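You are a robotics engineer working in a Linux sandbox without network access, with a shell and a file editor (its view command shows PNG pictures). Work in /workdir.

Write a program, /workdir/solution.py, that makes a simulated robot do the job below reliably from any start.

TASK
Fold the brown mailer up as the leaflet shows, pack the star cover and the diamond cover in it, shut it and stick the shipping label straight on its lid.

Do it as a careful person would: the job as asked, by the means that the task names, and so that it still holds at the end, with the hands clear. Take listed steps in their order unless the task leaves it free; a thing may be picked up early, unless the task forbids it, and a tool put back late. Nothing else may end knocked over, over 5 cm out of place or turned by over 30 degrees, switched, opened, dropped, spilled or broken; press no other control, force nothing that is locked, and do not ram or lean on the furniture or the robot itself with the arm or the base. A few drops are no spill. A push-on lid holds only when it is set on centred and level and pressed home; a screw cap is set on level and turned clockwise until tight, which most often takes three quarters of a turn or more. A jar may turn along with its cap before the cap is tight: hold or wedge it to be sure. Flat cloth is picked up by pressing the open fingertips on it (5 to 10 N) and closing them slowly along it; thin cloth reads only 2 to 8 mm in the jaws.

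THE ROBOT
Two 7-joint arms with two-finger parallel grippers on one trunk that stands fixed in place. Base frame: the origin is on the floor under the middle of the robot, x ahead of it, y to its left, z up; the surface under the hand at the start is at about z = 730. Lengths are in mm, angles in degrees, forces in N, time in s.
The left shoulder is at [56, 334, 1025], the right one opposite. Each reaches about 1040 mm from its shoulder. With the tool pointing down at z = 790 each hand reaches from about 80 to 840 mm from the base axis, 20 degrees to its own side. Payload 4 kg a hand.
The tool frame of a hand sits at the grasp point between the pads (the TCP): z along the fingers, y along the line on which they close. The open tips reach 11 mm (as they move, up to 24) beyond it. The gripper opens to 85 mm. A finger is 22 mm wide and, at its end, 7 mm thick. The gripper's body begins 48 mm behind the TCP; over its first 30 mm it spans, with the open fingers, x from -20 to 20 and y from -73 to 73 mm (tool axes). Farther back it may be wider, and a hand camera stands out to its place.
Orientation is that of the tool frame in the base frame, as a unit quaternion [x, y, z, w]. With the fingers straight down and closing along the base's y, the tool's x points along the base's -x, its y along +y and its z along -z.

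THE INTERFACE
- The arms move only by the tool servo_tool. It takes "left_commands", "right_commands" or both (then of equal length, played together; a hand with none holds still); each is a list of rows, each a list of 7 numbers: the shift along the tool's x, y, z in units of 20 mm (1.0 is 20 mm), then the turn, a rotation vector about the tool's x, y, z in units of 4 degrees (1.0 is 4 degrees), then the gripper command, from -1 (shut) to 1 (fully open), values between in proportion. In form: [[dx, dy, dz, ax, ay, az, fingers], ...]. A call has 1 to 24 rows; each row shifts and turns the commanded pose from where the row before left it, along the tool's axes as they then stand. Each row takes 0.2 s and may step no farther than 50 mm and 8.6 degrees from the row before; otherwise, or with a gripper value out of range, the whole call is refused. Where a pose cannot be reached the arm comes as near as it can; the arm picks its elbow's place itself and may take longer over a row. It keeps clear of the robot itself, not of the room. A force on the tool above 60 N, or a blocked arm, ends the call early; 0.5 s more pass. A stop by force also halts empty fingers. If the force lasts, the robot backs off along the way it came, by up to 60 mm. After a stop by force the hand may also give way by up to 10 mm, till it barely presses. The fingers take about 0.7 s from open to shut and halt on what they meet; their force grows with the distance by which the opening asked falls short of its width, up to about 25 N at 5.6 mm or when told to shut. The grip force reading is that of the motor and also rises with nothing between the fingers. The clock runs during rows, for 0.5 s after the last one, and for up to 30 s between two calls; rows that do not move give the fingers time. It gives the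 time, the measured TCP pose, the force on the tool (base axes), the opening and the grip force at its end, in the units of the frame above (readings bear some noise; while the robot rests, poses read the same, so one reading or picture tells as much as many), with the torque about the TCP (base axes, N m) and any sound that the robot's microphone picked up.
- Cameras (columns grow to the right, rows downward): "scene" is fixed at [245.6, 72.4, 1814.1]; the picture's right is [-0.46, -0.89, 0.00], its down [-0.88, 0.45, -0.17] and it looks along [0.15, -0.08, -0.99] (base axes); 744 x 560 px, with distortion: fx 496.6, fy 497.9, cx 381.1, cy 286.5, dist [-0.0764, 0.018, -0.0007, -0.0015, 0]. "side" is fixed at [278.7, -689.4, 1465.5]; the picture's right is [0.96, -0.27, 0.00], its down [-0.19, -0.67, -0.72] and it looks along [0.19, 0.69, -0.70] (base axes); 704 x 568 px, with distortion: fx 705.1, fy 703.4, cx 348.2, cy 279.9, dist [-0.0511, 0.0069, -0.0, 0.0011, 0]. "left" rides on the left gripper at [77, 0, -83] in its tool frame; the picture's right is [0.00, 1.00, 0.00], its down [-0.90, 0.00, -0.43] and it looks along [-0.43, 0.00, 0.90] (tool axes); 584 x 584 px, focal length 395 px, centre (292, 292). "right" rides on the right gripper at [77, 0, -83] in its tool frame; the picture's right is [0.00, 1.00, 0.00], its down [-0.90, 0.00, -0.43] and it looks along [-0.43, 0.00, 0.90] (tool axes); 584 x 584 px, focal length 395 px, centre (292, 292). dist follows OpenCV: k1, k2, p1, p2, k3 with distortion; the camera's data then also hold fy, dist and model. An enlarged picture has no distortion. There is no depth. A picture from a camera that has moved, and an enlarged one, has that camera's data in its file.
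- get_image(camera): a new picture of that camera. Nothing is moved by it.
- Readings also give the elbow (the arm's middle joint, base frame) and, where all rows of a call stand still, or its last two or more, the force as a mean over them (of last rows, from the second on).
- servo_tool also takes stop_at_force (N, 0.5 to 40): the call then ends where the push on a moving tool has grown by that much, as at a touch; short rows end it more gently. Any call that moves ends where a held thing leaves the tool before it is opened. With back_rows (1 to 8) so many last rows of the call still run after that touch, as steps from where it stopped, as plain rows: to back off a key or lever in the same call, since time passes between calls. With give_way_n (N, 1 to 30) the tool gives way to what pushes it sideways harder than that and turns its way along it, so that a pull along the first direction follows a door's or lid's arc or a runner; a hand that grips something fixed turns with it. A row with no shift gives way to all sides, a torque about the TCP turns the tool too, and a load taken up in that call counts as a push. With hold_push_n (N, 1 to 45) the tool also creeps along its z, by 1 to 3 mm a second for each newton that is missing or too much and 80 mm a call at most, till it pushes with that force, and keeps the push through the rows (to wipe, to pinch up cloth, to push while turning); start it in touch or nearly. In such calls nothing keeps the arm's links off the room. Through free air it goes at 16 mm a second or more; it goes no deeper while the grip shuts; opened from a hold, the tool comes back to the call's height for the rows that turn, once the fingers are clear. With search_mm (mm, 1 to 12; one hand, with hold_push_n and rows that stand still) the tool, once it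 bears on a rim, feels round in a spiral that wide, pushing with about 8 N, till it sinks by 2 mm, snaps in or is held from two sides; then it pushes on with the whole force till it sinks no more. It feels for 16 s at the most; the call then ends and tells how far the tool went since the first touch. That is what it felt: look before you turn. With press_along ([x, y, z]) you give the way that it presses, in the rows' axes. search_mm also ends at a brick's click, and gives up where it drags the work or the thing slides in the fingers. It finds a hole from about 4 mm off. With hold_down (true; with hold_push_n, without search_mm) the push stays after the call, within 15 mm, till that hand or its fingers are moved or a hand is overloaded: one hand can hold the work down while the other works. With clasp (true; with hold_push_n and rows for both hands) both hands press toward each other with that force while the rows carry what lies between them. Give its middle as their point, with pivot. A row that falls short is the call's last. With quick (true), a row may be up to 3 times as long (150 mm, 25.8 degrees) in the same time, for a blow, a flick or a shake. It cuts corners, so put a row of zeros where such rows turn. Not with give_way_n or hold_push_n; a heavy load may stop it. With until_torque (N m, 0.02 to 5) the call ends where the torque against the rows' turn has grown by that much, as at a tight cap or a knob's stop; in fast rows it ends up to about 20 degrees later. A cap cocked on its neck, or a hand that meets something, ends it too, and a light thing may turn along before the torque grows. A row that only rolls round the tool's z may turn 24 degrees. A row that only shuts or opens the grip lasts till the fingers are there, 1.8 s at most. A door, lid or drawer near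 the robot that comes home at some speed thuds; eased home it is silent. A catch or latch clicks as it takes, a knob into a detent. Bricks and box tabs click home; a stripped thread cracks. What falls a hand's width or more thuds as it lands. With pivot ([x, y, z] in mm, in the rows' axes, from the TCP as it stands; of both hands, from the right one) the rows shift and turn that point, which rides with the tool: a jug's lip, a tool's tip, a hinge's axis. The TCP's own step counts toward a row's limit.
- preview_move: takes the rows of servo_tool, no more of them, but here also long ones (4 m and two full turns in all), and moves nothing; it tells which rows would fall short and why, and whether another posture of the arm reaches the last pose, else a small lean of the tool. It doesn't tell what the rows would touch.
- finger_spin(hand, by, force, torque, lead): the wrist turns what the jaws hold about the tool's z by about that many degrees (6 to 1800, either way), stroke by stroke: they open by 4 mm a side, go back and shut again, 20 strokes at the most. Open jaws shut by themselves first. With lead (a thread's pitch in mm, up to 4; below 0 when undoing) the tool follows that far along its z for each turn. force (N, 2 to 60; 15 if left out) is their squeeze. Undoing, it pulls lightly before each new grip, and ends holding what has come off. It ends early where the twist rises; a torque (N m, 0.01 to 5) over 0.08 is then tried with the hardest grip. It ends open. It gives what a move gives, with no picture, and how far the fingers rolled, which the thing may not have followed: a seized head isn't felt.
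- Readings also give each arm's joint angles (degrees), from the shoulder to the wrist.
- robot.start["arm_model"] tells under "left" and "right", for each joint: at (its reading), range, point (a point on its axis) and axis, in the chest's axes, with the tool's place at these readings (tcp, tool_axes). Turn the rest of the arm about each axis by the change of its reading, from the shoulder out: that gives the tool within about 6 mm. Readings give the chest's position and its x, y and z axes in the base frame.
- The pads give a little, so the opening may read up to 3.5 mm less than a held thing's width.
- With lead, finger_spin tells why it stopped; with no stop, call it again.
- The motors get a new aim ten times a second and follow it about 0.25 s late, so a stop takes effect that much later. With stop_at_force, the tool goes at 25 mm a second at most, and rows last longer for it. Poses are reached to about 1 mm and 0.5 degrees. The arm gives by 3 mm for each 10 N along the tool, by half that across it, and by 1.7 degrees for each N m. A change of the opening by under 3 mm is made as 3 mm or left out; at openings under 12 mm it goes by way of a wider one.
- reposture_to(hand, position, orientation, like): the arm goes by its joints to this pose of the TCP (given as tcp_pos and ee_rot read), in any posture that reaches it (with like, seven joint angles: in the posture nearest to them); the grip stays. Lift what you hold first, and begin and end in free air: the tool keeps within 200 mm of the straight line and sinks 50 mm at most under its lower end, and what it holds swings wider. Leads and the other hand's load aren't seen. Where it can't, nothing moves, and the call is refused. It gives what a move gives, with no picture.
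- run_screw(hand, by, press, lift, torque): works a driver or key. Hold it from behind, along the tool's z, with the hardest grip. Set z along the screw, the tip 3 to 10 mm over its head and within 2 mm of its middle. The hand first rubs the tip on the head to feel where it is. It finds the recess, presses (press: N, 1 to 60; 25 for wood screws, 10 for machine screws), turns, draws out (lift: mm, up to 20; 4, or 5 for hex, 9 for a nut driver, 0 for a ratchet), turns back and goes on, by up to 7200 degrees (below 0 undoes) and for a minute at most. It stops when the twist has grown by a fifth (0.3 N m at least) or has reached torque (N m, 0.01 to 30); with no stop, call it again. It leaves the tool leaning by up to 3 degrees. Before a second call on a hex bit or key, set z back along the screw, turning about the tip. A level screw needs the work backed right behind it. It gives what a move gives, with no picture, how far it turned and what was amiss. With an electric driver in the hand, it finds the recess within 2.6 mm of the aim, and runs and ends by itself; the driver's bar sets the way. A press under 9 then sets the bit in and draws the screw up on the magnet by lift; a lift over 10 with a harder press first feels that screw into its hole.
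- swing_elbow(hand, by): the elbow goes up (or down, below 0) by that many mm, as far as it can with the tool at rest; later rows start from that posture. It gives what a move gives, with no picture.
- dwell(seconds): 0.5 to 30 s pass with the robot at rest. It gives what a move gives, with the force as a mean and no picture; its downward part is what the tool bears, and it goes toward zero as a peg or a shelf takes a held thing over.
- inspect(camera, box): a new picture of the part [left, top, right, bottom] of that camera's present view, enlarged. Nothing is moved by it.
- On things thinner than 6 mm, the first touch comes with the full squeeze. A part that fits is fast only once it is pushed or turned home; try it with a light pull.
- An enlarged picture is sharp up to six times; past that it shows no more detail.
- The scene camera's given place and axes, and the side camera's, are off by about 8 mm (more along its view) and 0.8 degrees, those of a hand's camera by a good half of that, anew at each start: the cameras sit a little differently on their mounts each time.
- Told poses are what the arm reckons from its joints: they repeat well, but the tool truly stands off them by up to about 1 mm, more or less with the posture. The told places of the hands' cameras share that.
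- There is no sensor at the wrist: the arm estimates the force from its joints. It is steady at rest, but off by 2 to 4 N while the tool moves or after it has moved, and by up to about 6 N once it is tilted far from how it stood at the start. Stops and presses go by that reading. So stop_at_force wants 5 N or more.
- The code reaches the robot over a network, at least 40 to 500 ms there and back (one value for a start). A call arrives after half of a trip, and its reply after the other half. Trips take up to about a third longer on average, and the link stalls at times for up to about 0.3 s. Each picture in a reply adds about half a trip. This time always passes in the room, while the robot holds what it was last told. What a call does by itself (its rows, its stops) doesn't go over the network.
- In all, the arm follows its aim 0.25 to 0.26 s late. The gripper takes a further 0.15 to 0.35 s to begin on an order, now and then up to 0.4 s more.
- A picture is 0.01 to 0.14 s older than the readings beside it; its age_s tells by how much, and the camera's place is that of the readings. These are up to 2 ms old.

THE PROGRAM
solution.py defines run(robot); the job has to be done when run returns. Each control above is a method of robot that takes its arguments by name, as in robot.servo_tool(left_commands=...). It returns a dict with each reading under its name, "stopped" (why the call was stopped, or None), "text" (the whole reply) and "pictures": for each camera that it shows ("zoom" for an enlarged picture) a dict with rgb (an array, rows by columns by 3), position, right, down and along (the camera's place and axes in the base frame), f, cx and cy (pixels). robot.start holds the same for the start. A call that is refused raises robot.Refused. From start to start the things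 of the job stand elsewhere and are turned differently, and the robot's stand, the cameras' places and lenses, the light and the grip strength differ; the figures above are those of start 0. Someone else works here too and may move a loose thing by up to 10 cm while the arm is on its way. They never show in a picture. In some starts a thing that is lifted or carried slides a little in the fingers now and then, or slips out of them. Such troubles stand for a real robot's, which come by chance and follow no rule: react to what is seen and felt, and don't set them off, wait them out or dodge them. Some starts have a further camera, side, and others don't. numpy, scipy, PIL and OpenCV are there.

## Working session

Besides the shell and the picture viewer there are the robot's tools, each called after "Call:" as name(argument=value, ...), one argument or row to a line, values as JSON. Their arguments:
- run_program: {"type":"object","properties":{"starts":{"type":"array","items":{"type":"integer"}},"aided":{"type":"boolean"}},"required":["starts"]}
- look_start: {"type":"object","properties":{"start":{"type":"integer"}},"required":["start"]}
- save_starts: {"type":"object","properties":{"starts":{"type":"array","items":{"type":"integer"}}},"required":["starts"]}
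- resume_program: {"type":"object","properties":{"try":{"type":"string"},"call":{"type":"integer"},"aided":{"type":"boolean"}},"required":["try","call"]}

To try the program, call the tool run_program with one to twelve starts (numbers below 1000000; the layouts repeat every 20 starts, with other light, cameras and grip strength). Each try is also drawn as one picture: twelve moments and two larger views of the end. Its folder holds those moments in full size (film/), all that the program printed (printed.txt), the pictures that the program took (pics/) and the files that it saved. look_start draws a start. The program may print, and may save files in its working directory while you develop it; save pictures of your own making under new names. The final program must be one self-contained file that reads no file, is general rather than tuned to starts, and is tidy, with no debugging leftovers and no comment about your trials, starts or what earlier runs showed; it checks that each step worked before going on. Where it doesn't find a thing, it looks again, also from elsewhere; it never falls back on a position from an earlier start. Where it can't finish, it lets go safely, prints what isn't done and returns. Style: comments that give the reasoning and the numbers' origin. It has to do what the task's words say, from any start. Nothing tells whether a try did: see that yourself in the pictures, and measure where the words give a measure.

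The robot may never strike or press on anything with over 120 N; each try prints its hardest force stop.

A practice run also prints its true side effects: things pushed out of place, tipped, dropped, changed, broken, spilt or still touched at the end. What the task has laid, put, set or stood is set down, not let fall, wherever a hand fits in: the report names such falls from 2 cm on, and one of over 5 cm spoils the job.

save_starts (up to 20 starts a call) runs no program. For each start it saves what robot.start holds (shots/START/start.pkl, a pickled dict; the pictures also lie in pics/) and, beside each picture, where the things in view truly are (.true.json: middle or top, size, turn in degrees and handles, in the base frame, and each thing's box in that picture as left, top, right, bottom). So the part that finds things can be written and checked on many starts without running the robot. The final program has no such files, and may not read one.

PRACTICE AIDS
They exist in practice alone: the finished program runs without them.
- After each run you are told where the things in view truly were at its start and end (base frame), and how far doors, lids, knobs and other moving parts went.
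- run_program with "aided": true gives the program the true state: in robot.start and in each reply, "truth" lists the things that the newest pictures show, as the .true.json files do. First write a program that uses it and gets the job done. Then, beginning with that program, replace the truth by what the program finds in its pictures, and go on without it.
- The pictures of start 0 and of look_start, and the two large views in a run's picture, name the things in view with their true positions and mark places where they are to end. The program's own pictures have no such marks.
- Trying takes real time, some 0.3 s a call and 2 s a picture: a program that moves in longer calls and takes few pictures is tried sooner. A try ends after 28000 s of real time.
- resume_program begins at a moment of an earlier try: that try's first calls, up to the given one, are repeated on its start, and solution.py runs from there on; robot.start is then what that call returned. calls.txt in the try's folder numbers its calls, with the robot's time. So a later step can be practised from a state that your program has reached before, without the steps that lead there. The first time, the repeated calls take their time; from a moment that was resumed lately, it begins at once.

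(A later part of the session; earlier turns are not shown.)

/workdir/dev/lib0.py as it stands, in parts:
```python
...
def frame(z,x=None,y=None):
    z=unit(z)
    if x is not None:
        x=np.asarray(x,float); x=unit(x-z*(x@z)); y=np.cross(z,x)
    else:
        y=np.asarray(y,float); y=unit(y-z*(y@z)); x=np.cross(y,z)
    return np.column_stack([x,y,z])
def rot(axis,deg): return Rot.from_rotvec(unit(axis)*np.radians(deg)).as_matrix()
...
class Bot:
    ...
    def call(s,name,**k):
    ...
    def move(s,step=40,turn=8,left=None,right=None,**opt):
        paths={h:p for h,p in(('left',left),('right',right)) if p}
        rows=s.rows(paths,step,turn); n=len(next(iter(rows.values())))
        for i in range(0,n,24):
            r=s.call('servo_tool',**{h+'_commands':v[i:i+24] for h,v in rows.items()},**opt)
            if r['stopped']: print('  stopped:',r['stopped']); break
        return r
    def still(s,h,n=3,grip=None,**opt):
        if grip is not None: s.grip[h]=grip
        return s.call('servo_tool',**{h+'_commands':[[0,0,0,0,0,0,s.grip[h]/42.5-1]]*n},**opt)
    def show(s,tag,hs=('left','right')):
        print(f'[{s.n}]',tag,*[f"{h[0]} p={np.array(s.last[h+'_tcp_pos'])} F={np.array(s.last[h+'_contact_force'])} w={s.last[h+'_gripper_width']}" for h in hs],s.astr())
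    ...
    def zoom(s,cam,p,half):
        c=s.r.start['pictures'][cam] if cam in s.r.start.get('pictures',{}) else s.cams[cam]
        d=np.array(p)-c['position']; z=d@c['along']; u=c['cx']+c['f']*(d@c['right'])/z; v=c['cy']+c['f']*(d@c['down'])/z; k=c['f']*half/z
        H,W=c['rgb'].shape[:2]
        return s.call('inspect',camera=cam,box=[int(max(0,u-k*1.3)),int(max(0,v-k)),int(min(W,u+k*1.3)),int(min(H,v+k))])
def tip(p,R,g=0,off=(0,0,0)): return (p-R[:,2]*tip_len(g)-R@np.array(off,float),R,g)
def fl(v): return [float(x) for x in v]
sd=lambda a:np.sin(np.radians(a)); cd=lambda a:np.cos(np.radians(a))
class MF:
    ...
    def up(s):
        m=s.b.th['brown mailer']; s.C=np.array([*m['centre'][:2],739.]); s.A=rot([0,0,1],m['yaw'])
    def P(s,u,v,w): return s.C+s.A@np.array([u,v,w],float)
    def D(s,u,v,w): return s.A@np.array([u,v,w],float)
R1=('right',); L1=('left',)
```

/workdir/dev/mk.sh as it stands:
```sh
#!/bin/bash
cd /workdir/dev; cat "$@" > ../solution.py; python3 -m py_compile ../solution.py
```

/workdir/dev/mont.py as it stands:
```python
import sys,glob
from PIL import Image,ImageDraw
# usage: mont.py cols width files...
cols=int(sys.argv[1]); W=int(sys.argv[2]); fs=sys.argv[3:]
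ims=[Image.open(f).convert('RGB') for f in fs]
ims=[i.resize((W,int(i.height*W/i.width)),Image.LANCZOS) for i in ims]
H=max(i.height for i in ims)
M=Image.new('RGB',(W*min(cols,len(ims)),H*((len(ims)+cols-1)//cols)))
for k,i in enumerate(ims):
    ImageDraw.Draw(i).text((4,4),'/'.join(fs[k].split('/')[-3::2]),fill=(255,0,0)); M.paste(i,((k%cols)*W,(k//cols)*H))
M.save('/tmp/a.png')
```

```bash
cd /workdir; R=$(ls -d runs/* | tail -1); cat $R/log.txt; python3 dev/mont.py 3 600 $(ls $R/pics/*.png | grep -v 000_ | head -5)
```

```text
[4] hold l p=[426.1  20.9 763.3] F=[-8.7  6.7 29.4] w=0.0 r p=[ 396.5 -280.4  770.7] F=[0.1 0.2 0.5] w=0.0 M[447, -30, 740] -90.0 t0 
[6] low r p=[ 396.1 -279.1  763. ] F=[0.5 1.1 1.9] w=0.0 M[447, -30, 740] -90.0 t0 
[7] push r p=[ 396.5 -274.5  763.5] F=[ 0.8 -5.   3. ] w=0.0 M[447, -30, 740] -90.0 t0 
[8] up 0 r p=[ 396.4 -274.9  763.5] F=[ 0.4 -5.8  0.7] w=0.0 M[447, -30, 740] -90.0 t0 
[9] up 1 r p=[ 396.4 -274.8  763.5] F=[ 0.4 -5.3  0.7] w=0.0 M[447, -30, 740] -90.0 t0 
[10] up 2 r p=[ 396.6 -275.1  764.6] F=[ 1.5 -5.8  0.4] w=0.0 M[447, -30, 740] -90.0 t0 row=0.6
[11] up 3 r p=[ 396.5 -274.9  765.9] F=[ 0.6 -4.8 -0.1] w=0.0 M[447, -30, 740] -90.0 t0 row=1.1
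[12] up 4 r p=[ 396.3 -274.8  767.2] F=[ 1.4 -5.1 -0.4] w=0.0 M[447, -30, 740] -90.0 t0 row=1.4
[13] up 6 r p=[ 396.5 -274.9  768.6] F=[ 0.2 -4.1 -0.8] w=0.0 M[447, -30, 740] -90.0 t0 riw=0.6 row=1.7 rwt=0.8
[14] up 8 r p=[ 396.4 -274.8  770.3] F=[ 0.3 -4.1 -1. ] w=0.0 M[447, -30, 740] -90.0 t0 riw=1.1 row=2.0 rwt=1.3
[15] up 11 r p=[ 396.2 -274.4  773.5] F=[ 0.4 -4.2 -0.7] w=0.0 M[447, -30, 740] -90.0 t0 riw=2.4 row=2.2 rwt=2.6
[16] up 15 r p=[ 396.2 -273.9  777.6] F=[ 1.1 -5.1 -0.8] w=0.0 M[447, -30, 740] -90.0 t0 riw=3.6 row=2.6 rwt=3.9
[17] up 20 r p=[ 396.3 -273.   782.6] F=[ 0.8 -3.4 -1.5] w=0.0 M[447, -30, 740] -90.0 t0 riw=5.3 row=3.3 rwt=5.6
[18] up 30 r p=[ 395.8 -270.8  793.2] F=[ 1.  -3.1 -0.9] w=0.0 M[447, -30, 740] -90.0 t0 riw=6.1 row=6.8 rwt=6.6
[19] up 40 r p=[ 396.3 -266.1  803.7] F=[-0.2  0.7 -0.4] w=0.0 M[447, -30, 740] -90.0 t0 
[20] off r p=[ 396.4 -274.9  803.2] F=[0.4 1.5 0.5] w=0.0 M[447, -30, 740] -90.0 t0 
[25] press l p=[475.5 -27.3 752.3] F=[-1.6 -0.9  6.3] w=85.7 M[447, -30, 740] -90.0 t0 
[26] dragged l p=[408.8 -28.3 752.3] F=[ 2.1 -0.1  8.1] w=85.7 M[398, -31, 740] -91.0 t0 
[28] hold l p=[395.9  40.5 763.6] F=[-7.3  5.3 31.5] w=0.0 r p=[ 296.4 -180.   915.6] F=[0.3 1.  0.4] w=0.0 M[398, -31, 740] -91.0 t0 
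```

View /tmp/a.png

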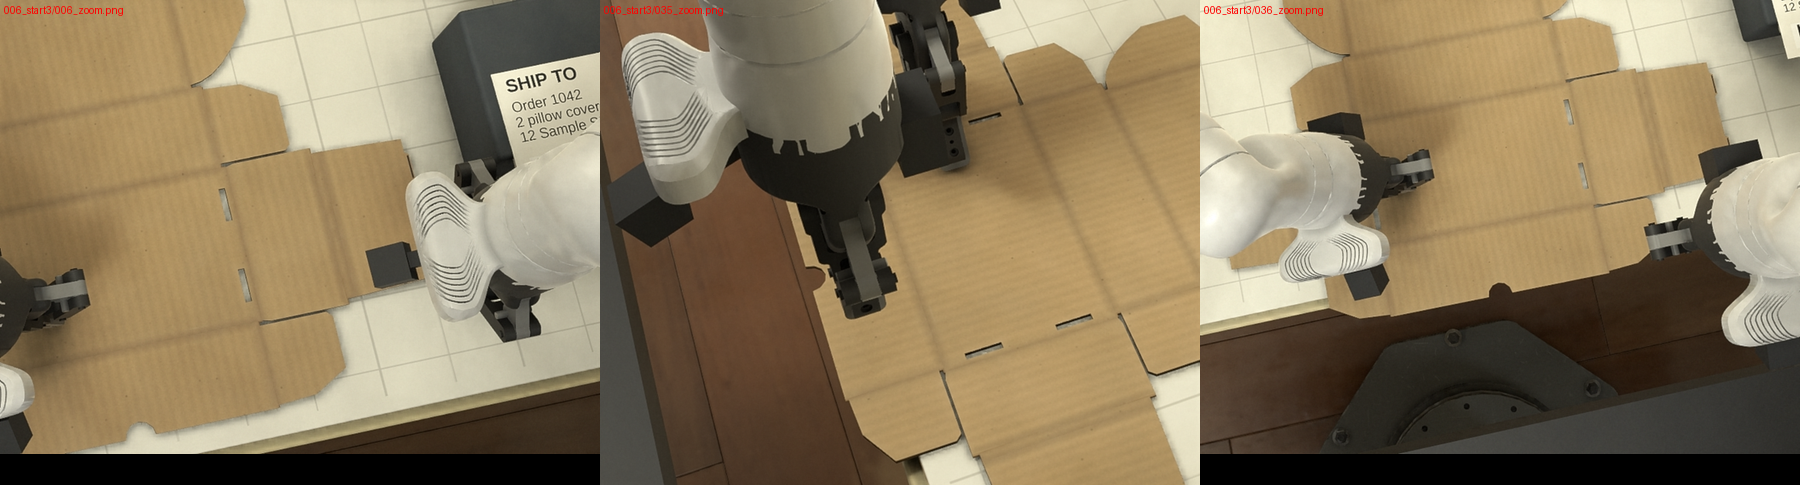

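```bash
cd /workdir/dev && cat > e1.py <<'E'
def run(robot):
    b=Bot(robot); M=MF(b); P,D=M.P,M.D
    RL=frame(D(sd(25),0,-cd(25)),x=D(0,-1,0)); R0=frame(D(0,0,-1),x=D(0,-1,0))
    R=frame(D(-.3,sd(30),-cd(30)),x=D(0,-1,0))
    b.move(left=[tip(P(0,30,30),R0,85),tip(P(0,30,6),R0,85)],right=[tip(P(150,-200,150),R)])
    b.still('left',5,hold_push_n=12); b.show('press',L1)
    b.call('servo_tool',left_commands=[[.2,0,0,0,0,0,1]]*13,hold_push_n=12); b.show('dragged',L1); M.up()
    b.move(left=[tip(P(0,30,30),R0,85),tip(P(-60,30,30),RL),tip(P(-60,30,9),RL)])
    r=b.still('left',6,hold_push_n=25,hold_down=True,press_along=fl(RL.T@[0,0,-1])); b.show('hold'); M.up()
    off=(-11,0,0)
    b.move(right=[tip(P(60,-135,20),R,0,off),tip(P(60,-130,-15),R,0,off),tip(P(60,-114,-15),R,0,off)],step=15)
    b.zoom('side',P(0,-60,20),150)
    for w in (-10,-5,0,5,10):
        b.move(right=[tip(P(60,-112,w),R,0,off)],step=3); b.show(f'w {w}',R1)
    arc=lambda a,r=50: tip(P(60,-57.5-r*cd(a)-1.5*sd(a),1.5+r*sd(a)-1.5*cd(a)),R if a<75 else rot(D(1,0,0),min(25,(a-75)*.6))@R,0,off)
    a0=15
    for a in (20,30,45,60,75,90,105,120,135):
        b.move(right=[arc(x) for x in np.linspace(a0,a,8)]); b.show(f'arc {a}',R1)
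        a0=max(a-50,4)
        b.move(right=[arc(x) for x in np.linspace(a,a0,8)]); b.show(f'  back {a0}',R1)
        if a in(90,135):
            b.call('dwell',seconds=8); b.show('  later',R1)
            b.move(right=[arc(x) for x in np.linspace(a0,a,8)]); b.call('dwell',seconds=8); b.show('  held',R1)
            b.move(right=[arc(x) for x in np.linspace(a,a0,8)]); b.show(f'  back {a0}',R1)
    b.zoom('side',P(0,-60,20),150); b.show('end')
E
./mk.sh lib0.py e1.py
```

```text
(no output)
```

Call:
run_program(
  starts=[7],
  aided=true,
)

```text
start 7: the program ran to its end; ended at 130 s after 41 calls; force stops 0; side effects: po box is still touched; picture: runs/007_start7/film.png
truly, at the start (base frame, mm): brown mailer middle [554.0, -1.0, 740.0], turned -90.0 degrees; star cover middle [585.0, 289.0, 748.0], turned -90.0 degrees; brown mailer inside top [558.0, -1.0, 742.0], turned -90.0 degrees; diamond cover middle [585.0, 379.0, 748.0], turned -90.0 degrees; shipping label middle [577.0, -336.0, 814.0], turned -90.0 degrees; brown mailer left inner wall middle [555.0, 203.0, 740.0], turned to 0.0 degrees (shut 90.0, open 0.0); brown mailer left wall top middle [555.0, 169.0, 740.0], turned to 0.0 degrees (shut 90.0, open 0.0); brown mailer left front ear middle [467.0, 125.0, 740.0], turned to -0.0 degrees (shut 90.0, open 0.0); brown mailer right front ear middle [466.0, -126.0, 740.0], turned to -0.0 degrees (shut 90.0, open 0.0); brown mailer left outer wall middle [555.0, 134.0, 740.0], turned to -0.0 degrees (shut 90.0, open 0.0); brown mailer front wall middle [465.0, 0.0, 740.0], turned to 0.0 degrees (shut 90.0, open 0.0); brown mailer right outer wall middle [554.0, -136.0, 740.0], turned to -0.0 degrees (shut 90.0, open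 0.0); brown mailer right wall top middle [554.0, -171.0, 740.0], turned to 0.0 degrees (shut 90.0, open 0.0); brown mailer right inner wall middle [554.0, -205.0, 740.0], turned to 0.0 degrees (shut 90.0, open 0.0); brown mailer left back ear middle [642.0, 125.0, 740.0], turned to 0.0 degrees (shut 90.0, open 0.0); brown mailer right back ear middle [641.0, -126.0, 740.0], turned to 0.0 degrees (shut 90.0, open 0.0)
truly, at the end (base frame, mm): brown mailer middle [527.0, -3.0, 740.0], turned -90.0 degrees; star cover middle [586.0, 289.0, 748.0], turned -90.0 degrees; brown mailer inside top [531.0, -3.0, 742.0], turned -90.0 degrees; diamond cover middle [586.0, 379.0, 748.0], turned -90.0 degrees; shipping label middle [578.0, -336.0, 814.0], turned -90.0 degrees; brown mailer left outer wall middle [528.0, 132.0, 740.0], turned to 0.0 degrees (shut 90.0, open 0.0); brown mailer left back ear middle [615.0, 122.0, 740.0], turned to 0.0 degrees (shut 90.0, open 0.0); brown mailer right front ear middle [439.0, -128.0, 740.0], turned to 0.0 degrees (shut 90.0, open 0.0); brown mailer front wall middle [438.0, -2.0, 740.0], turned to -0.0 degrees (shut 90.0, open 0.0); brown mailer back wall middle [616.0, -3.0, 740.0], turned to 0.0 degrees (shut 90.0, open 0.0); brown mailer left wall top middle [528.0, 167.0, 740.0], turned to -0.0 degrees (shut 90.0, open 0.0); white work board middle [640.0, -1.0, 734.0], turned -90.0 degrees; brown mailer right outer wall middle [527.0, -138.0, 740.0], turned to -0.0 degrees (shut 90.0, open 0.0); brown mailer left front ear middle [440.0, 123.0, 740.0], turned to 0.0 degrees (shut 90.0, open 0.0); brown mailer left inner wall middle [528.0, 201.0, 740.0], turned to -0.0 degrees (shut 90.0, open 0.0); brown mailer right wall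 top middle [526.0, -172.0, 740.0], turned to -0.0 degrees (shut 90.0, open 0.0)
truly, parts that move: brown mailer left inner wall turns from 90 (shut) to 0 (open) degrees: 0 at the start, 0 to 0 on the way, -0 at the end; brown mailer left wall top turns from 90 (shut) to 0 (open) degrees: 0 at the start, 0 to 0 on the way, -0 at the end; brown mailer left front ear turns from 90 (shut) to 0 (open) degrees: -0 at the start, -0 to -0 on the way, 0 at the end; brown mailer right front ear turns from 90 (shut) to 0 (open) degrees: -0 at the start, -0 to -0 on the way, 0 at the end; brown mailer left outer wall turns from 90 (shut) to 0 (open) degrees: -0 at the start, -0 to -0 on the way, 0 at the end; brown mailer front wall turns from 90 (shut) to 0 (open) degrees: 0 at the start, 0 to 0 on the way, -0 at the end; brown mailer right outer wall turns from 90 (shut) to 0 (open) degrees: -0 at the start, -0 to -0 on the way, -0 at the end; brown mailer right wall top turns from 90 (shut) to 0 (open) degrees: 0 at the start, 0 to 0 on the way, -0 at the end
```

```bash
cd /workdir; R=$(ls -d runs/* | tail -1); cat $R/log.txt
```

```text
  ! right hand out of reach, approached as far as the arm can: row 9 (row 9: joint 4 at its end (1 is at the shoulder); short by 14.0 mm and 3.0 degrees)
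[2] press l p=[584.4  -0.8 765.3] F=[-0.4  0.4  2.1] w=85.3 M[554, -1, 740] -90.0 t0 
[3] dragged l p=[537.7  -1.9 752.7] F=[ 4.   1.3 10.8] w=86.3 M[526, -2, 740] -90.0 t0 
[5] hold l p=[551.9  69.5 764.1] F=[-5.4  4.5 24.8] w=0.0 r p=[ 350.2 -153.6  919.6] F=[ 0.9  0.6 -2.6] w=0.0 M[526, -2, 740] -90.0 t0 
  ! right hand out of reach, approached as far as the arm can: row 3 (row 3: joint 4 at its end (1 is at the shoulder); short by 15.0 mm and 1.0 degrees)
  ! right hand out of reach, approached as far as the arm can: row 8 (row 8: joint 4 at its end (1 is at the shoulder); short by 4.0 mm and 1.0 degrees)
[10] w -10 r p=[382.4 -87.8 787.5] F=[-1.1 -0.4 -1.4] w=0.0 M[526, -2, 740] -90.0 t0 
[11] w -5 r p=[390.7 -73.5 759.5] F=[-11.2 -16.5  26.5] w=0.0 M[526, -2, 740] -90.0 t0 
[12] w 0 r p=[390.8 -73.3 759.7] F=[ -9.3 -14.7  18.5] w=0.0 M[526, -2, 740] -90.0 t0 
[13] w 5 r p=[390.7 -70.1 759.9] F=[-5.9 -9.4  5.8] w=0.0 M[526, -2, 740] -90.0 t0 
[14] w 10 r p=[393.2 -66.9 762.6] F=[-0.7 -2.6 -3.5] w=0.0 M[526, -2, 740] -90.0 t0 
[15] arc 20 r p=[400.2 -67.3 769.5] F=[ 0.  -1.3 -2.9] w=0.0 M[526, -2, 740] -90.0 t0 
[16]   back 4 r p=[399.5 -66.8 764.2] F=[-2.4 -4.9 16.7] w=0.0 M[526, -2, 740] -90.0 t0 
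[17] arc 30 r p=[404.3 -66.9 777.8] F=[-1.2 -1.2 -3.8] w=0.0 M[526, -2, 740] -90.0 t0 
[18]   back 4 r p=[399.4 -66.8 763.9] F=[-1.1 -4.  17.2] w=0.0 M[526, -2, 740] -90.0 t0 
[19] arc 45 r p=[411.6 -67.5 787.6] F=[ 0.2 -1.1 -2.1] w=0.0 M[527, -2, 740] -90.0 t0 
[20]   back 4 r p=[399.1 -67.5 763.8] F=[-3.  -5.6 16.8] w=0.0 M[527, -2, 740] -90.0 t0 
[21] arc 60 r p=[421.5 -67.7 796.5] F=[-1.4 -0.3 -3.6] w=0.0 M[527, -2, 740] -90.0 t0 
[22]   back 10 r p=[399.4 -67.  764.6] F=[-0.1 -0.6  4.3] w=0.0 M[527, -2, 740] -90.0 t0 
[23] arc 75 r p=[434.2 -67.6 802.2] F=[-0.5  0.1 -1.9] w=0.0 M[527, -2, 740] -90.0 t0 
[24]   back 25 r p=[401.7 -66.8 773.6] F=[ 0.8  0.4 -2.4] w=0.0 M[527, -2, 740] -90.0 t0 
[25] arc 90 r p=[444.4 -68.  799.6] F=[-0.5 -0.1 -2.4] w=0.0 M[527, -2, 740] -90.0 t0 
[26]   back 40 r p=[408.8 -66.8 785.4] F=[ 1.4 -0.1 -2.6] w=0.0 M[527, -2, 740] -90.0 t0 
[27]   later r p=[408.8 -66.9 785.3] F=[ 1.4  0.  -2.6] w=0.0 M[527, -2, 740] -90.0 t0 
[29]   held r p=[445.2 -67.7 799.8] F=[-1.8 -0.6 -3.4] w=0.0 M[527, -2, 740] -90.0 t0 
[30]   back 40 r p=[409.  -66.8 783.9] F=[ 0.8  0.1 -1.5] w=0.0 M[527, -2, 740] -90.0 t0 
[31] arc 105 r p=[456.4 -66.9 795.3] F=[-1.1 -0.1 -2.6] w=0.0 M[527, -2, 740] -90.0 t0 
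[32]   back 55 r p=[417.9 -67.2 793.4] F=[ 0.3 -0.2 -2.5] w=0.0 M[527, -2, 740] -90.0 t0 
[33] arc 120 r p=[468.1 -67.1 787. ] F=[-0.3 -0.7 -3.9] w=0.0 M[527, -2, 740] -90.0 t0 
[34]   back 70 r p=[429.7 -67.  800.4] F=[ 0.3  0.1 -1.2] w=0.0 M[527, -2, 740] -90.0 t0 
[35] arc 135 r p=[478.3 -67.1 779.2] F=[-0.6  1.2 -4. ] w=0.0 M[527, -2, 740] -90.0 t0 
[36]   back 85 r p=[440.7 -67.4 800.3] F=[ 0.1 -0.1 -3.8] w=0.0 M[527, -2, 740] -90.0 t0 
[37]   later r p=[440.8 -67.5 800. ] F=[ 0.1 -0.2 -3.8] w=0.0 M[527, -3, 740] -90.0 t0 
[39]   held r p=[478.7 -67.3 779.3] F=[-0.7  0.4 -3.5] w=0.0 M[527, -3, 740] -90.0 t0 
[40]   back 85 r p=[441.3 -67.2 800.2] F=[ 0.7  0.2 -2.6] w=0.0 M[527, -3, 740] -90.0 t0 
[41] end l p=[553.6  68.5 764.1] F=[-2.4  1.7 25.2] w=0.0 r p=[441.3 -67.2 800.2] F=[ 0.7  0.2 -2.6] w=0.0 M[527, -3, 740] -90.0 t0 
```

```bash
cd /workdir/dev && python3 - <<'E'
s=open('e1.py').read()
s=s.replace("R=frame(D(-.3,sd(30),-cd(30)),x=D(0,-1,0))","R=frame(D(0,sd(25),-cd(25)),x=D(0,-1,0))")
s=s.replace("right=[tip(P(150,-200,150),R)])","right=[tip(P(150,-120,150),R)]); b.still('left',3)")
s=s.replace("b.still('left',5,hold_push_n=12)","b.still('left',10,hold_push_n=8)").replace("*13,hold_push_n=12)","*16,hold_push_n=8)")
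s=s.replace("    a0=15\n","    a0=15\n    if b.th['front wall']['now']<3: return\n")
s=s.replace("for a in (20,30,45,60,75,90,105,120,135)","for a in (20,30,45,65,90,110,135)")
open('e1.py','w').write(s)
E
./mk.sh lib0.py e1.py
```

```text
(no output)
```

Call:
run_program(
  starts=[7],
  aided=true,
)

```text
start 7: the program ran to its end; ended at 107 s after 36 calls; force stops 0; side effects: po box is still touched; picture: runs/008_start7/film.png
truly, at the start (base frame, mm): brown mailer middle [554.0, -1.0, 740.0], turned -90.0 degrees; star cover middle [585.0, 289.0, 748.0], turned -90.0 degrees; brown mailer inside top [558.0, -1.0, 742.0], turned -90.0 degrees; diamond cover middle [585.0, 379.0, 748.0], turned -90.0 degrees; shipping label middle [577.0, -336.0, 814.0], turned -90.0 degrees; brown mailer left inner wall middle [555.0, 203.0, 740.0], turned to 0.0 degrees (shut 90.0, open 0.0); brown mailer left wall top middle [555.0, 169.0, 740.0], turned to 0.0 degrees (shut 90.0, open 0.0); brown mailer left front ear middle [467.0, 125.0, 740.0], turned to -0.0 degrees (shut 90.0, open 0.0); brown mailer right front ear middle [466.0, -126.0, 740.0], turned to -0.0 degrees (shut 90.0, open 0.0); brown mailer left outer wall middle [555.0, 134.0, 740.0], turned to -0.0 degrees (shut 90.0, open 0.0); brown mailer front wall middle [465.0, 0.0, 740.0], turned to 0.0 degrees (shut 90.0, open 0.0); brown mailer right outer wall middle [554.0, -136.0, 740.0], turned to -0.0 degrees (shut 90.0, open 0.0); brown mailer right wall top middle [554.0, -171.0, 740.0], turned to 0.0 degrees (shut 90.0, open 0.0); brown mailer right inner wall middle [554.0, -205.0, 740.0], turned to 0.0 degrees (shut 90.0, open 0.0); brown mailer left back ear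 middle [642.0, 125.0, 740.0], turned to 0.0 degrees (shut 90.0, open 0.0); brown mailer right back ear middle [641.0, -126.0, 740.0], turned to 0.0 degrees (shut 90.0, open 0.0)
truly, at the end (base frame, mm): brown mailer middle [509.0, -7.0, 740.0], turned -86.0 degrees; star cover middle [585.0, 289.0, 748.0], turned -90.0 degrees; brown mailer inside top [513.0, -6.0, 742.0], turned -86.0 degrees; diamond cover middle [585.0, 379.0, 748.0], turned -90.0 degrees; shipping label middle [577.0, -336.0, 814.0], turned -90.0 degrees; brown mailer left outer wall middle [499.0, 128.0, 740.0], turned to 0.0 degrees (shut 90.0, open 0.0); brown mailer left back ear middle [587.0, 125.0, 740.0], turned to 0.0 degrees (shut 90.0, open 0.0); brown mailer front wall middle [420.0, -13.0, 740.0], turned to -0.0 degrees (shut 90.0, open 0.0); brown mailer back wall middle [598.0, 0.0, 740.0], turned to 0.0 degrees (shut 90.0, open 0.0); brown mailer right front ear middle [430.0, -138.0, 740.0], turned to 0.0 degrees (shut 90.0, open 0.0); brown mailer left wall top middle [496.0, 163.0, 740.0], turned to -0.0 degrees (shut 90.0, open 0.0); brown mailer left front ear middle [412.0, 112.0, 740.0], turned to 0.0 degrees (shut 90.0, open 0.0); white work board middle [639.0, -1.0, 734.0], turned -90.0 degrees; brown mailer left inner wall middle [494.0, 197.0, 740.0], turned to -0.0 degrees (shut 90.0, open 0.0); brown mailer right outer wall middle [519.0, -141.0, 740.0], turned to 0.0 degrees (shut 90.0, open 0.0); brown mailer left lid wing middle [677.0, 121.0, 740.0], turned to 0.0 degrees (shut 90.0, open 0.0)
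truly, parts that move: brown mailer left inner wall turns from 90 (shut) to 0 (open) degrees: 0 at the start, 0 to 0 on the way, -0 at the end; brown mailer left wall top turns from 90 (shut) to 0 (open) degrees: 0 at the start, 0 to 0 on the way, -0 at the end; brown mailer left front ear turns from 90 (shut) to 0 (open) degrees: -0 at the start, -0 to -0 on the way, 0 at the end; brown mailer right front ear turns from 90 (shut) to 0 (open) degrees: -0 at the start, -0 to -0 on the way, 0 at the end; brown mailer left outer wall turns from 90 (shut) to 0 (open) degrees: -0 at the start, -0 to -0 on the way, 0 at the end; brown mailer front wall turns from 90 (shut) to 0 (open) degrees: 0 at the start, 0 to 11.1 on the way, -0 at the end; brown mailer right outer wall turns from 90 (shut) to 0 (open) degrees: -0 at the start, -0 to -0 on the way, 0 at the end; brown mailer right wall top turns from 90 (shut) to 0 (open) degrees: 0 at the start, 0 to 0 on the way, -0 at the end
```

```bash
cd /workdir; R=$(ls -d runs/* | tail -1); cat $R/log.txt | sed 's/w=0.0 //'
```

```text
[3] press l p=[583.9  -1.1 753.1] F=[-3.1  0.5  8.2] w=85.7 M[554, -1, 740] -90.0 t0 
[4] dragged l p=[523.8  -1.9 752.8] F=[3.4 2.7 8.5] w=85.7 M[501, -3, 740] -90.0 t0 
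[6] hold l p=[528.6  68.9 764.1] F=[-5.8  5.3 25.2] r p=[ 423.7 -150.9  911.3] F=[ 0.4 -0.2 -2.1] w=0.0 M[501, -3, 740] -90.0 t0 
[9] w -10 r p=[367.3 -63.5 746.3] F=[-3.4 -2.2 -3.8] M[501, -3, 740] -90.0 t0 fw=4.5
[10] w -5 r p=[368.  -63.5 751.3] F=[-1.3 -1.2 -5. ] M[502, -3, 740] -89.0 t0 fw=8.0
[11] w 0 r p=[369.2 -63.7 756.5] F=[-2.4 -0.4 -2.4] M[504, -4, 740] -88.0 t0 fw=9.5
[12] w 5 r p=[368.8 -63.4 761.4] F=[-2.2 -0.6 -4.8] M[505, -5, 740] -88.0 t0 fw=9.7
[13] w 10 r p=[368.9 -63.4 766.5] F=[-2.5 -1.5 -3. ] M[506, -5, 740] -87.0 t0 fw=11.1
[14] arc 20 r p=[376.4 -63.7 774.7] F=[-0.3  0.  -1.8] M[509, -6, 740] -86.0 t0 
[15]   back 4 r p=[373.8 -63.6 760.4] F=[-0.7  0.6 -1.1] M[509, -6, 740] -86.0 t0 
[16] arc 30 r p=[379.8 -63.4 782.4] F=[-0.2 -0.4 -3.7] M[509, -6, 740] -86.0 t0 
[17]   back 4 r p=[373.2 -63.2 760.7] F=[-0.1 -0.4 -1.2] M[509, -6, 740] -86.0 t0 
[18] arc 45 r p=[387.5 -63.3 793. ] F=[-0.3 -0.7 -2.3] M[509, -6, 740] -86.0 t0 
[19]   back 4 r p=[374.1 -63.2 760.8] F=[-0.6 -1.2 -2.4] M[509, -6, 740] -86.0 t0 
[20] arc 65 r p=[401.3 -63.2 803.4] F=[-1.  -0.4 -2.3] M[509, -6, 740] -86.0 t0 
[21]   back 15 r p=[374.3 -63.2 770. ] F=[ 0.1  0.4 -2. ] M[509, -6, 740] -86.0 t0 
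[22] arc 90 r p=[420.  -63.3 805.6] F=[ 0.7 -0.2 -2.8] M[509, -6, 740] -86.0 t0 
[23]   back 40 r p=[384.8 -63.4 789.8] F=[ 1.4  0.4 -1.3] M[509, -6, 740] -86.0 t0 
[24]   later r p=[384.5 -63.4 790. ] F=[ 1.4  0.4 -1.2] M[509, -7, 740] -86.0 t0 
[26]   held r p=[420.3 -63.3 805.6] F=[-0.8  0.4 -3.3] M[509, -7, 740] -86.0 t0 
[27]   back 40 r p=[384.8 -63.2 789.7] F=[-0.6 -0.1 -2.2] M[509, -7, 740] -86.0 t0 
[28] arc 110 r p=[434.  -62.6 797.9] F=[ 0.2 -0.4 -4. ] M[509, -7, 740] -86.0 t0 
[29]   back 60 r p=[398.  -63.  801.6] F=[ 0.7  1.3 -1.2] M[509, -7, 740] -86.0 t0 
[30] arc 135 r p=[452.8 -63.5 784.5] F=[-0.3  0.4 -3.1] M[509, -7, 740] -86.0 t0 
[31]   back 85 r p=[416.2 -63.6 806. ] F=[-0.6 -0.4 -3.7] M[509, -7, 740] -86.0 t0 
[32]   later r p=[416.  -63.6 806.2] F=[-0.3 -0.2 -3.8] M[509, -7, 740] -86.0 t0 
[34]   held r p=[452.4 -63.5 785.3] F=[-1.6  0.7 -2.2] M[509, -7, 740] -86.0 t0 
[35]   back 85 r p=[416.1 -63.6 806.6] F=[ 0.5  0.2 -3.8] M[509, -7, 740] -86.0 t0 
[36] end l p=[531.9  66.8 764.1] F=[ 0.2  0.6 24.8] r p=[416.1 -63.6 806.6] F=[ 0.5  0.2 -3.8] w=0.0 M[509, -7, 740] -86.0 t0 
```

```bash
cd /workdir/dev && cat > e1.py <<'E'
def run(robot):
    b=Bot(robot); M=MF(b); P,D=M.P,M.D
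    RL=frame(D(sd(35),0,-cd(35)),x=D(1,0,0))
    Rt=lambda t:frame(D(0,sd(t),-cd(t)),x=D(-1,0,0)); R=Rt(4)
    sg=np.sign(R[:,1]@D(0,-1,0)); off=(0,sg*42.5,0)
    b.move(left=[tip(P(-50,0,60),RL,85),tip(P(-50,0,12),RL,85)],right=[tip(P(45,-126,60),R,85,off),tip(P(45,-126,5),R,85,off)]); b.still('left',2)
    b.still('left',8,hold_push_n=30,hold_down=True,press_along=fl(RL.T@[0,0,-1])); b.show('hold'); M.up()
    b.move(right=[tip(P(45,-124,.9),R,85,off)],step=2)
    b.still('right',6,hold_push_n=5,press_along=fl(R.T@D(0,1,0))); b.show('push',R1)
    p=b.cmd['right'][0]
    for h in (2,4,7,10,15,20,30):
        b.move(right=[(p+D(0,(63-np.sqrt(63**2-h*h)),h),R)],step=2); b.show(f'up {h}',R1)
    b.zoom('side',P(0,-60,20),150)
    if b.th['front wall']['now']<15: return
    arc=lambda a: tip(P(45,-57.5-63*cd(a)-1.5*sd(a),max(1,63*sd(a)-max(0,min(18,(a-28)*.6)))),R,85,off)
    a0=30
    for a in (45,65,90,110,125):
        b.move(right=[arc(x) for x in np.linspace(a0,a,8)]); b.show(f'arc {a}',R1); M.up()
        q=b.cmd['right'][0]
        for d in (12,25,40):
            b.move(right=[(q+D(0,-d,0),R)],step=4); b.show(f'  back {d}',R1)
            if a==45: break
        if a in(90,125):
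            b.call('dwell',seconds=8); b.show('  later',R1)
            b.move(right=[(q,R)],step=6); b.call('dwell',seconds=8); b.show('  held',R1)
            b.move(right=[(q+D(0,-40,0),R)],step=6); b.show(f'  back',R1)
        a0=b.th['front wall']['now']
        if a0<8: return
    b.zoom('side',P(0,-60,20),150); b.show('end')
E
./mk.sh lib0.py e1.py
```

```text
(no output)
```

Call:
run_program(
  starts=[7],
  aided=true,
)

```text
start 7: the program ran to its end; ended at 21 s after 13 calls; force stops 0; side effects: po box is still touched; picture: runs/009_start7/film.png
truly, at the start (base frame, mm): brown mailer middle [554.0, -1.0, 740.0], turned -90.0 degrees; star cover middle [585.0, 289.0, 748.0], turned -90.0 degrees; brown mailer inside top [558.0, -1.0, 742.0], turned -90.0 degrees; diamond cover middle [585.0, 379.0, 748.0], turned -90.0 degrees; shipping label middle [577.0, -336.0, 814.0], turned -90.0 degrees; brown mailer left inner wall middle [555.0, 203.0, 740.0], turned to 0.0 degrees (shut 90.0, open 0.0); brown mailer left wall top middle [555.0, 169.0, 740.0], turned to 0.0 degrees (shut 90.0, open 0.0); brown mailer left front ear middle [467.0, 125.0, 740.0], turned to -0.0 degrees (shut 90.0, open 0.0); brown mailer right front ear middle [466.0, -126.0, 740.0], turned to -0.0 degrees (shut 90.0, open 0.0); brown mailer left outer wall middle [555.0, 134.0, 740.0], turned to -0.0 degrees (shut 90.0, open 0.0); brown mailer front wall middle [465.0, 0.0, 740.0], turned to 0.0 degrees (shut 90.0, open 0.0); brown mailer right outer wall middle [554.0, -136.0, 740.0], turned to -0.0 degrees (shut 90.0, open 0.0); brown mailer right wall top middle [554.0, -171.0, 740.0], turned to 0.0 degrees (shut 90.0, open 0.0); brown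 mailer right inner wall middle [554.0, -205.0, 740.0], turned to 0.0 degrees (shut 90.0, open 0.0); brown mailer left back ear middle [642.0, 125.0, 740.0], turned to 0.0 degrees (shut 90.0, open 0.0); brown mailer right back ear middle [641.0, -126.0, 740.0], turned to 0.0 degrees (shut 90.0, open 0.0)
truly, at the end (base frame, mm): brown mailer middle [554.0, -1.0, 740.0], turned -90.0 degrees; star cover middle [585.0, 289.0, 748.0], turned -90.0 degrees; brown mailer inside top [558.0, -1.0, 742.0], turned -90.0 degrees; diamond cover middle [585.0, 379.0, 748.0], turned -90.0 degrees; shipping label middle [577.0, -336.0, 814.0], turned -90.0 degrees; brown mailer front wall middle [466.0, -1.0, 740.0], turned to 0.0 degrees (shut 90.0, open 0.0); brown mailer left outer wall middle [555.0, 134.0, 740.0], turned to 0.0 degrees (shut 90.0, open 0.0); brown mailer right front ear middle [466.0, -126.0, 740.0], turned to 0.0 degrees (shut 90.0, open 0.0); white work board middle [639.0, -1.0, 734.0], turned -90.0 degrees; brown mailer back wall middle [644.0, -1.0, 740.0], turned to 0.0 degrees (shut 90.0, open 0.0); brown mailer left front ear middle [467.0, 125.0, 740.0], turned to 0.0 degrees (shut 90.0, open 0.0); brown mailer left back ear middle [642.0, 124.0, 740.0], turned to 0.0 degrees (shut 90.0, open 0.0); brown mailer left wall top middle [555.0, 169.0, 740.0], turned to -0.0 degrees (shut 90.0, open 0.0); brown mailer right outer wall middle [554.0, -136.0, 740.0], turned to 0.0 degrees (shut 90.0, open 0.0); brown mailer right wall top middle [554.0, -171.0, 740.0], turned to -0.0 degrees (shut 90.0, open 0.0); brown mailer left inner wall middle [555.0, 203.0, 740.0], turned to -0.0 degrees (shut 90.0, open 0.0)
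truly, parts that move: brown mailer left inner wall turns from 90 (shut) to 0 (open) degrees: 0 at the start, 0 to 0 on the way, -0 at the end; brown mailer left wall top turns from 90 (shut) to 0 (open) degrees: 0 at the start, 0 to 0 on the way, -0 at the end; brown mailer left front ear turns from 90 (shut) to 0 (open) degrees: -0 at the start, -0 to -0 on the way, 0 at the end; brown mailer right front ear turns from 90 (shut) to 0 (open) degrees: -0 at the start, -0 to -0 on the way, 0 at the end; brown mailer left outer wall turns from 90 (shut) to 0 (open) degrees: -0 at the start, -0 to -0 on the way, 0 at the end; brown mailer front wall turns from 90 (shut) to 0 (open) degrees: 0 at the start, 0 to 0 on the way, 0 at the end; brown mailer right outer wall turns from 90 (shut) to 0 (open) degrees: -0 at the start, -0 to -0 on the way, 0 at the end; brown mailer right wall top turns from 90 (shut) to 0 (open) degrees: 0 at the start, 0 to 0 on the way, -0 at the end
```

```bash
cd /workdir; R=$(ls -d runs/* | tail -1); cat $R/log.txt | sed 's/w=0.0 //'
```

```text
[3] hold l p=[554.1  55.5 757. ] F=[-7.   5.3 30.1] w=85.7 r p=[469.3 -46.3 758.1] F=[ 0.8  0.3 -0.3] w=85.3 M[554, -1, 740] -90.0 t0 
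[5] push r p=[478.5 -46.  754.9] F=[-2.3  0.2  1.7] w=85.3 M[554, -1, 740] -90.0 t0 
[6] up 2 r p=[479.7 -47.  755.8] F=[-0.2  0.9  0.1] w=85.3 M[554, -1, 740] -90.0 t0 
[7] up 4 r p=[479.4 -46.1 757.6] F=[-0.1  0.6  0. ] w=85.3 M[554, -1, 740] -90.0 t0 
[8] up 7 r p=[479.7 -45.9 761.4] F=[ 0.2  0.1 -1.1] w=85.3 M[554, -1, 740] -90.0 t0 
[9] up 10 r p=[480.2 -46.6 763.9] F=[-0.3 -0.4 -0.6] w=85.3 M[554, -1, 740] -90.0 t0 
[10] up 15 r p=[481.  -45.8 769.1] F=[-0.2 -0.7 -1.1] w=85.3 M[554, -1, 740] -90.0 t0 
[11] up 20 r p=[482.6 -46.  773.9] F=[-1.7 -1.5 -0.9] w=85.3 M[554, -1, 740] -90.0 t0 
[12] up 30 r p=[486.9 -46.  783.4] F=[ 0.2 -1.2 -1. ] w=85.3 M[554, -1, 740] -90.0 t0 
```

```bash
cd /workdir/dev && python3 - <<'E'
s=open('e1.py').read()
a=s.index("    b.move(left=[tip(P(-50,0,60)"); e=s.index("    b.still('right',6")
s=s[:a]+"""    b.move(left=[tip(P(-10,40,60),RL,85),tip(P(-10,40,12),RL,85)],right=[tip(P(85,-166,60),R,85,off)]); b.still('left',2)
    pa=fl(RL.T@[0,0,-1])
    b.still('left',8,hold_push_n=10,press_along=pa)
    b.call('servo_tool',left_commands=[fl(RL.T@D(0,-.2,0))+[0,0,0,1]]*14,hold_push_n=10,press_along=pa); b.show('dragged',L1); M.up()
    b.move(left=[tip(P(-10,40,20),RL,85),tip(P(-50,0,20),RL,85),tip(P(-50,0,12),RL,85)],right=[tip(P(45,-126,20),R,85,off)]); b.still('left',2)
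    b.still('left',8,hold_push_n=30,hold_down=True,press_along=pa); b.show('hold'); M.up()
    b.move(right=[tip(P(45,-123,-8),R,85,off)],step=8); b.still('right',2)
"""+s[e:]
s=s.replace("max(1,63*sd(a)-max(0,min(18,(a-28)*.6)))","63*sd(a)-max(8,min(18,(a-28)*.6))").replace("b.still('right',6,hold","b.still('right',10,hold")
open('e1.py','w').write(s)
E
./mk.sh lib0.py e1.py
```

```text
(no output)
```

Call:
run_program(
  starts=[7],
  aided=true,
)

```text
start 7: the program ran to its end; ended at 110 s after 45 calls; force stops 0; side effects: po box is still touched; po box front is still touched; po box back is still touched; picture: runs/010_start7/film.png
truly, at the start (base frame, mm): brown mailer middle [554.0, -1.0, 740.0], turned -90.0 degrees; star cover middle [585.0, 289.0, 748.0], turned -90.0 degrees; brown mailer inside top [558.0, -1.0, 742.0], turned -90.0 degrees; diamond cover middle [585.0, 379.0, 748.0], turned -90.0 degrees; shipping label middle [577.0, -336.0, 814.0], turned -90.0 degrees; brown mailer left inner wall middle [555.0, 203.0, 740.0], turned to 0.0 degrees (shut 90.0, open 0.0); brown mailer left wall top middle [555.0, 169.0, 740.0], turned to 0.0 degrees (shut 90.0, open 0.0); brown mailer left front ear middle [467.0, 125.0, 740.0], turned to -0.0 degrees (shut 90.0, open 0.0); brown mailer right front ear middle [466.0, -126.0, 740.0], turned to -0.0 degrees (shut 90.0, open 0.0); brown mailer left outer wall middle [555.0, 134.0, 740.0], turned to -0.0 degrees (shut 90.0, open 0.0); brown mailer front wall middle [465.0, 0.0, 740.0], turned to 0.0 degrees (shut 90.0, open 0.0); brown mailer right outer wall middle [554.0, -136.0, 740.0], turned to -0.0 degrees (shut 90.0, open 0.0); brown mailer right wall top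 middle [554.0, -171.0, 740.0], turned to 0.0 degrees (shut 90.0, open 0.0); brown mailer right inner wall middle [554.0, -205.0, 740.0], turned to 0.0 degrees (shut 90.0, open 0.0); brown mailer left back ear middle [642.0, 125.0, 740.0], turned to 0.0 degrees (shut 90.0, open 0.0); brown mailer right back ear middle [641.0, -126.0, 740.0], turned to 0.0 degrees (shut 90.0, open 0.0)
truly, at the end (base frame, mm): brown mailer middle [537.0, 1.0, 740.0], turned -82.0 degrees; star cover middle [585.0, 289.0, 748.0], turned -90.0 degrees; brown mailer inside top [541.0, 1.0, 742.0], turned -82.0 degrees; diamond cover middle [586.0, 379.0, 748.0], turned -90.0 degrees; shipping label middle [578.0, -336.0, 814.0], turned -90.0 degrees; brown mailer front wall middle [470.0, -8.0, 770.0], turned to 71.0 degrees (shut 90.0, open 0.0); brown mailer back wall middle [625.0, 13.0, 740.0], turned to -0.0 degrees (shut 90.0, open 0.0); brown mailer right front ear middle [487.0, -133.0, 769.0], turned to 0.0 degrees (shut 90.0, open 0.0); white work board middle [640.0, -1.0, 734.0], turned -90.0 degrees; brown mailer right outer wall middle [555.0, -133.0, 741.0], turned to 0.0 degrees (shut 90.0, open 0.0); brown mailer left outer wall middle [519.0, 135.0, 741.0], turned to 0.1 degrees (shut 90.0, open 0.0); brown mailer left back ear middle [607.0, 137.0, 741.0], turned to 0.1 degrees (shut 90.0, open 0.0); brown mailer right wall top middle [560.0, -167.0, 741.0], turned to 0.0 degrees (shut 90.0, open 0.0); brown mailer left front ear middle [453.0, 116.0, 769.0], turned to 0.0 degrees (shut 90.0, open 0.0); brown mailer lid middle [712.0, 25.0, 740.0], turned to 0.0 degrees (shut 90.0, open 0.0); brown mailer left wall top middle [514.0, 169.0, 741.0], turned to -0.0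 degrees (shut 90.0, open 0.0)
truly, parts that move: brown mailer left inner wall turns from 90 (shut) to 0 (open) degrees: 0 at the start, 0 to 0 on the way, 0 at the end; brown mailer left wall top turns from 90 (shut) to 0 (open) degrees: 0 at the start, 0 to 0 on the way, -0 at the end; brown mailer left front ear turns from 90 (shut) to 0 (open) degrees: -0 at the start, -0 to -0 on the way, 0 at the end; brown mailer right front ear turns from 90 (shut) to 0 (open) degrees: -0 at the start, -0 to -0 on the way, 0 at the end; brown mailer left outer wall turns from 90 (shut) to 0 (open) degrees: -0 at the start, -0 to 0.1 on the way, 0.1 at the end; brown mailer front wall turns from 90 (shut) to 0 (open) degrees: 0 at the start, 0 to 106.2 on the way, 71 at the end; brown mailer right outer wall turns from 90 (shut) to 0 (open) degrees: -0 at the start, -0 to -0 on the way, 0 at the end; brown mailer right wall top turns from 90 (shut) to 0 (open) degrees: 0 at the start, 0 to 0 on the way, 0 at the end
```

```bash
cd /workdir; R=$(ls -d runs/* | tail -1); cat $R/log.txt | sed 's/w=0.0 //'
```

```text
[4] dragged l p=[542.9  15.7 756.2] F=[4.9 1.2 8.6] w=86.3 M[519, -1, 740] -89.0 t0 
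  stopped: stopped in row 3 (left hand): the held thing left the tool; the commanded pose is now the measured one
[7] hold l p=[550.6  21.9 756.6] F=[-2.5  5.4 30.7] w=86.1 r p=[434.6 -49.  773.1] F=[-0.1  0.   0. ] w=85.3 M[519, -1, 740] -89.0 t0 
[10] push r p=[440.8 -48.  747.4] F=[-4.6 -2.3  6.2] w=86.3 M[519, -1, 740] -89.0 t0 
[11] up 2 r p=[440.9 -47.8 747.8] F=[-5.2 -0.8  4.4] w=86.3 M[519, -1, 740] -89.0 t0 fw=0.7
[12] up 4 r p=[440.8 -47.8 748.5] F=[-3.9 -0.5  1.1] w=86.1 M[519, -1, 740] -89.0 t0 fw=1.4
  stopped: stopped in row 2 (right hand): the held thing left the tool; the commanded pose is now the measured one
[13] up 7 r p=[440.5 -47.9 750. ] F=[ 0.4 -0.8  0.2] w=85.3 M[519, -1, 740] -89.0 t0 fw=1.1
[14] up 10 r p=[441.  -48.1 753.3] F=[-3.6 -1.5 -2. ] w=85.3 M[519, -1, 740] -89.0 t0 fw=4.0
[15] up 15 r p=[441.6 -47.9 757.6] F=[-4.9 -1.5 -2.1] w=85.3 M[519, -1, 740] -89.0 t0 fw=8.0
[16] up 20 r p=[441.9 -47.9 761.8] F=[-6.8 -1.4 -3.5] w=85.3 M[519, -1, 740] -89.0 t0 fw=12.0
[17] up 30 r p=[445.8 -48.3 772.4] F=[-7.1 -0.8 -3.4] w=85.3 M[520, -1, 740] -89.0 t0 fw=22.2
[19] arc 45 r p=[453.5 -48.3 786.1] F=[-9.5 -1.5 -1.7] w=85.7 M[520, -1, 740] -89.0 t0 fw=36.7
[20]   back 12 r p=[447.1 -47.9 787.1] F=[ 0.7 -1.2 -2.6] w=85.3 M[520, -1, 740] -89.0 t0 fw=13.7
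[21] arc 65 r p=[477.6 -47.8 791.9] F=[ 0.1 -0.3 -1.3] w=85.3 M[520, -1, 740] -89.0 t0 fw=10.7
[22]   back 12 r p=[466. -48. 792.] F=[ 0.2 -1.2 -1. ] w=85.3 M[520, -2, 740] -89.0 t0 fw=10.7
[23]   back 25 r p=[452.7 -48.1 791.9] F=[ 0.2 -0.5 -0.7] w=85.3 M[520, -2, 740] -89.0 t0 fw=10.7
[24]   back 40 r p=[437.8 -49.2 791.9] F=[-1.1  0.2  0.3] w=85.3 M[520, -2, 740] -89.0 t0 fw=10.7
[25] arc 90 r p=[502.1 -46.7 798. ] F=[-4.8  0.6  1.2] w=85.3 M[523, -1, 740] -88.0 t0 fw=85.0
[26]   back 12 r p=[491.8 -48.3 797.4] F=[-2.8  0.4 -2.6] w=85.3 M[523, -1, 740] -88.0 t0 fw=75.6
[27]   back 25 r p=[479.1 -48.5 797.4] F=[-0.9  0.1 -0.7] w=85.3 M[523, -1, 740] -88.0 t0 fw=63.6
[28]   back 40 r p=[464.6 -49.1 798. ] F=[ 0.3  0.1 -0.8] w=85.3 M[523, -1, 740] -88.0 t0 fw=48.0
[29]   later r p=[464.5 -49.1 797.7] F=[ 0.1  0.1 -0.7] w=85.3 M[523, -2, 740] -88.0 t0 fw=47.9
[31]   held r p=[502.8 -47.  798.3] F=[-5.   0.2  1.9] w=85.3 M[523, -2, 740] -88.0 t0 fw=85.8
[32]   back r p=[464.9 -48.9 797.9] F=[-0.6 -0.1 -1.6] w=85.3 M[523, -2, 740] -88.0 t0 fw=49.1
[33] arc 110 r p=[520.4 -47.4 795.6] F=[-16.6  -3.5   9.1] w=85.7 M[524, -2, 740] -88.0 t0 fw=104.6
[34]   back 12 r p=[517.  -48.6 794.8] F=[-0.4 -0.9  1.5] w=85.3 M[524, -2, 740] -88.0 t0 fw=102.0
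[35]   back 25 r p=[504.2 -48.2 794. ] F=[-0.3  0.7 -1.6] w=85.3 M[524, -2, 740] -88.0 t0 fw=85.6
[36]   back 40 r p=[490.1 -49.  794.4] F=[-0.7  0.2 -1.4] w=85.3 M[524, -2, 740] -88.0 t0 fw=72.5
[37] arc 125 r p=[531.6 -47.4 794.1] F=[-26.9  -5.4  19.8] w=85.7 M[531, 0, 740] -84.0 t0 fw=106.2
[38]   back 12 r p=[529.5 -48.  792.4] F=[-11.5  -1.7  12.4] w=85.7 M[531, 0, 740] -84.0 t0 fw=105.0
[39]   back 25 r p=[520.7 -50.3 787.7] F=[-1.7  1.2  1.4] w=85.3 M[531, 0, 740] -84.0 t0 fw=95.1
[40]   back 40 r p=[506.1 -52.1 786. ] F=[-0.5 -0.6 -0.1] w=85.3 M[531, 0, 740] -84.0 t0 fw=77.7
[41]   later r p=[506.2 -52.1 786.1] F=[-1.  -0.9 -0.1] w=85.3 M[531, 0, 740] -84.0 t0 fw=77.6
[43]   held r p=[533.5 -49.  785.8] F=[-22.4  -7.8   7.9] w=85.7 M[537, 1, 740] -82.0 t0 fw=102.2
[44]   back r p=[505.8 -52.1 786.5] F=[-0.7 -0.4  0.6] w=85.3 M[537, 1, 740] -82.0 t0 fw=71.0
[45] end l p=[560.6  23.2 755.2] F=[ 8.1  3.  30.9] w=87.6 r p=[505.8 -52.1 786.5] F=[-0.7 -0.4  0.6] w=85.3 M[537, 1, 740] -82.0 t0 fw=71.0
```

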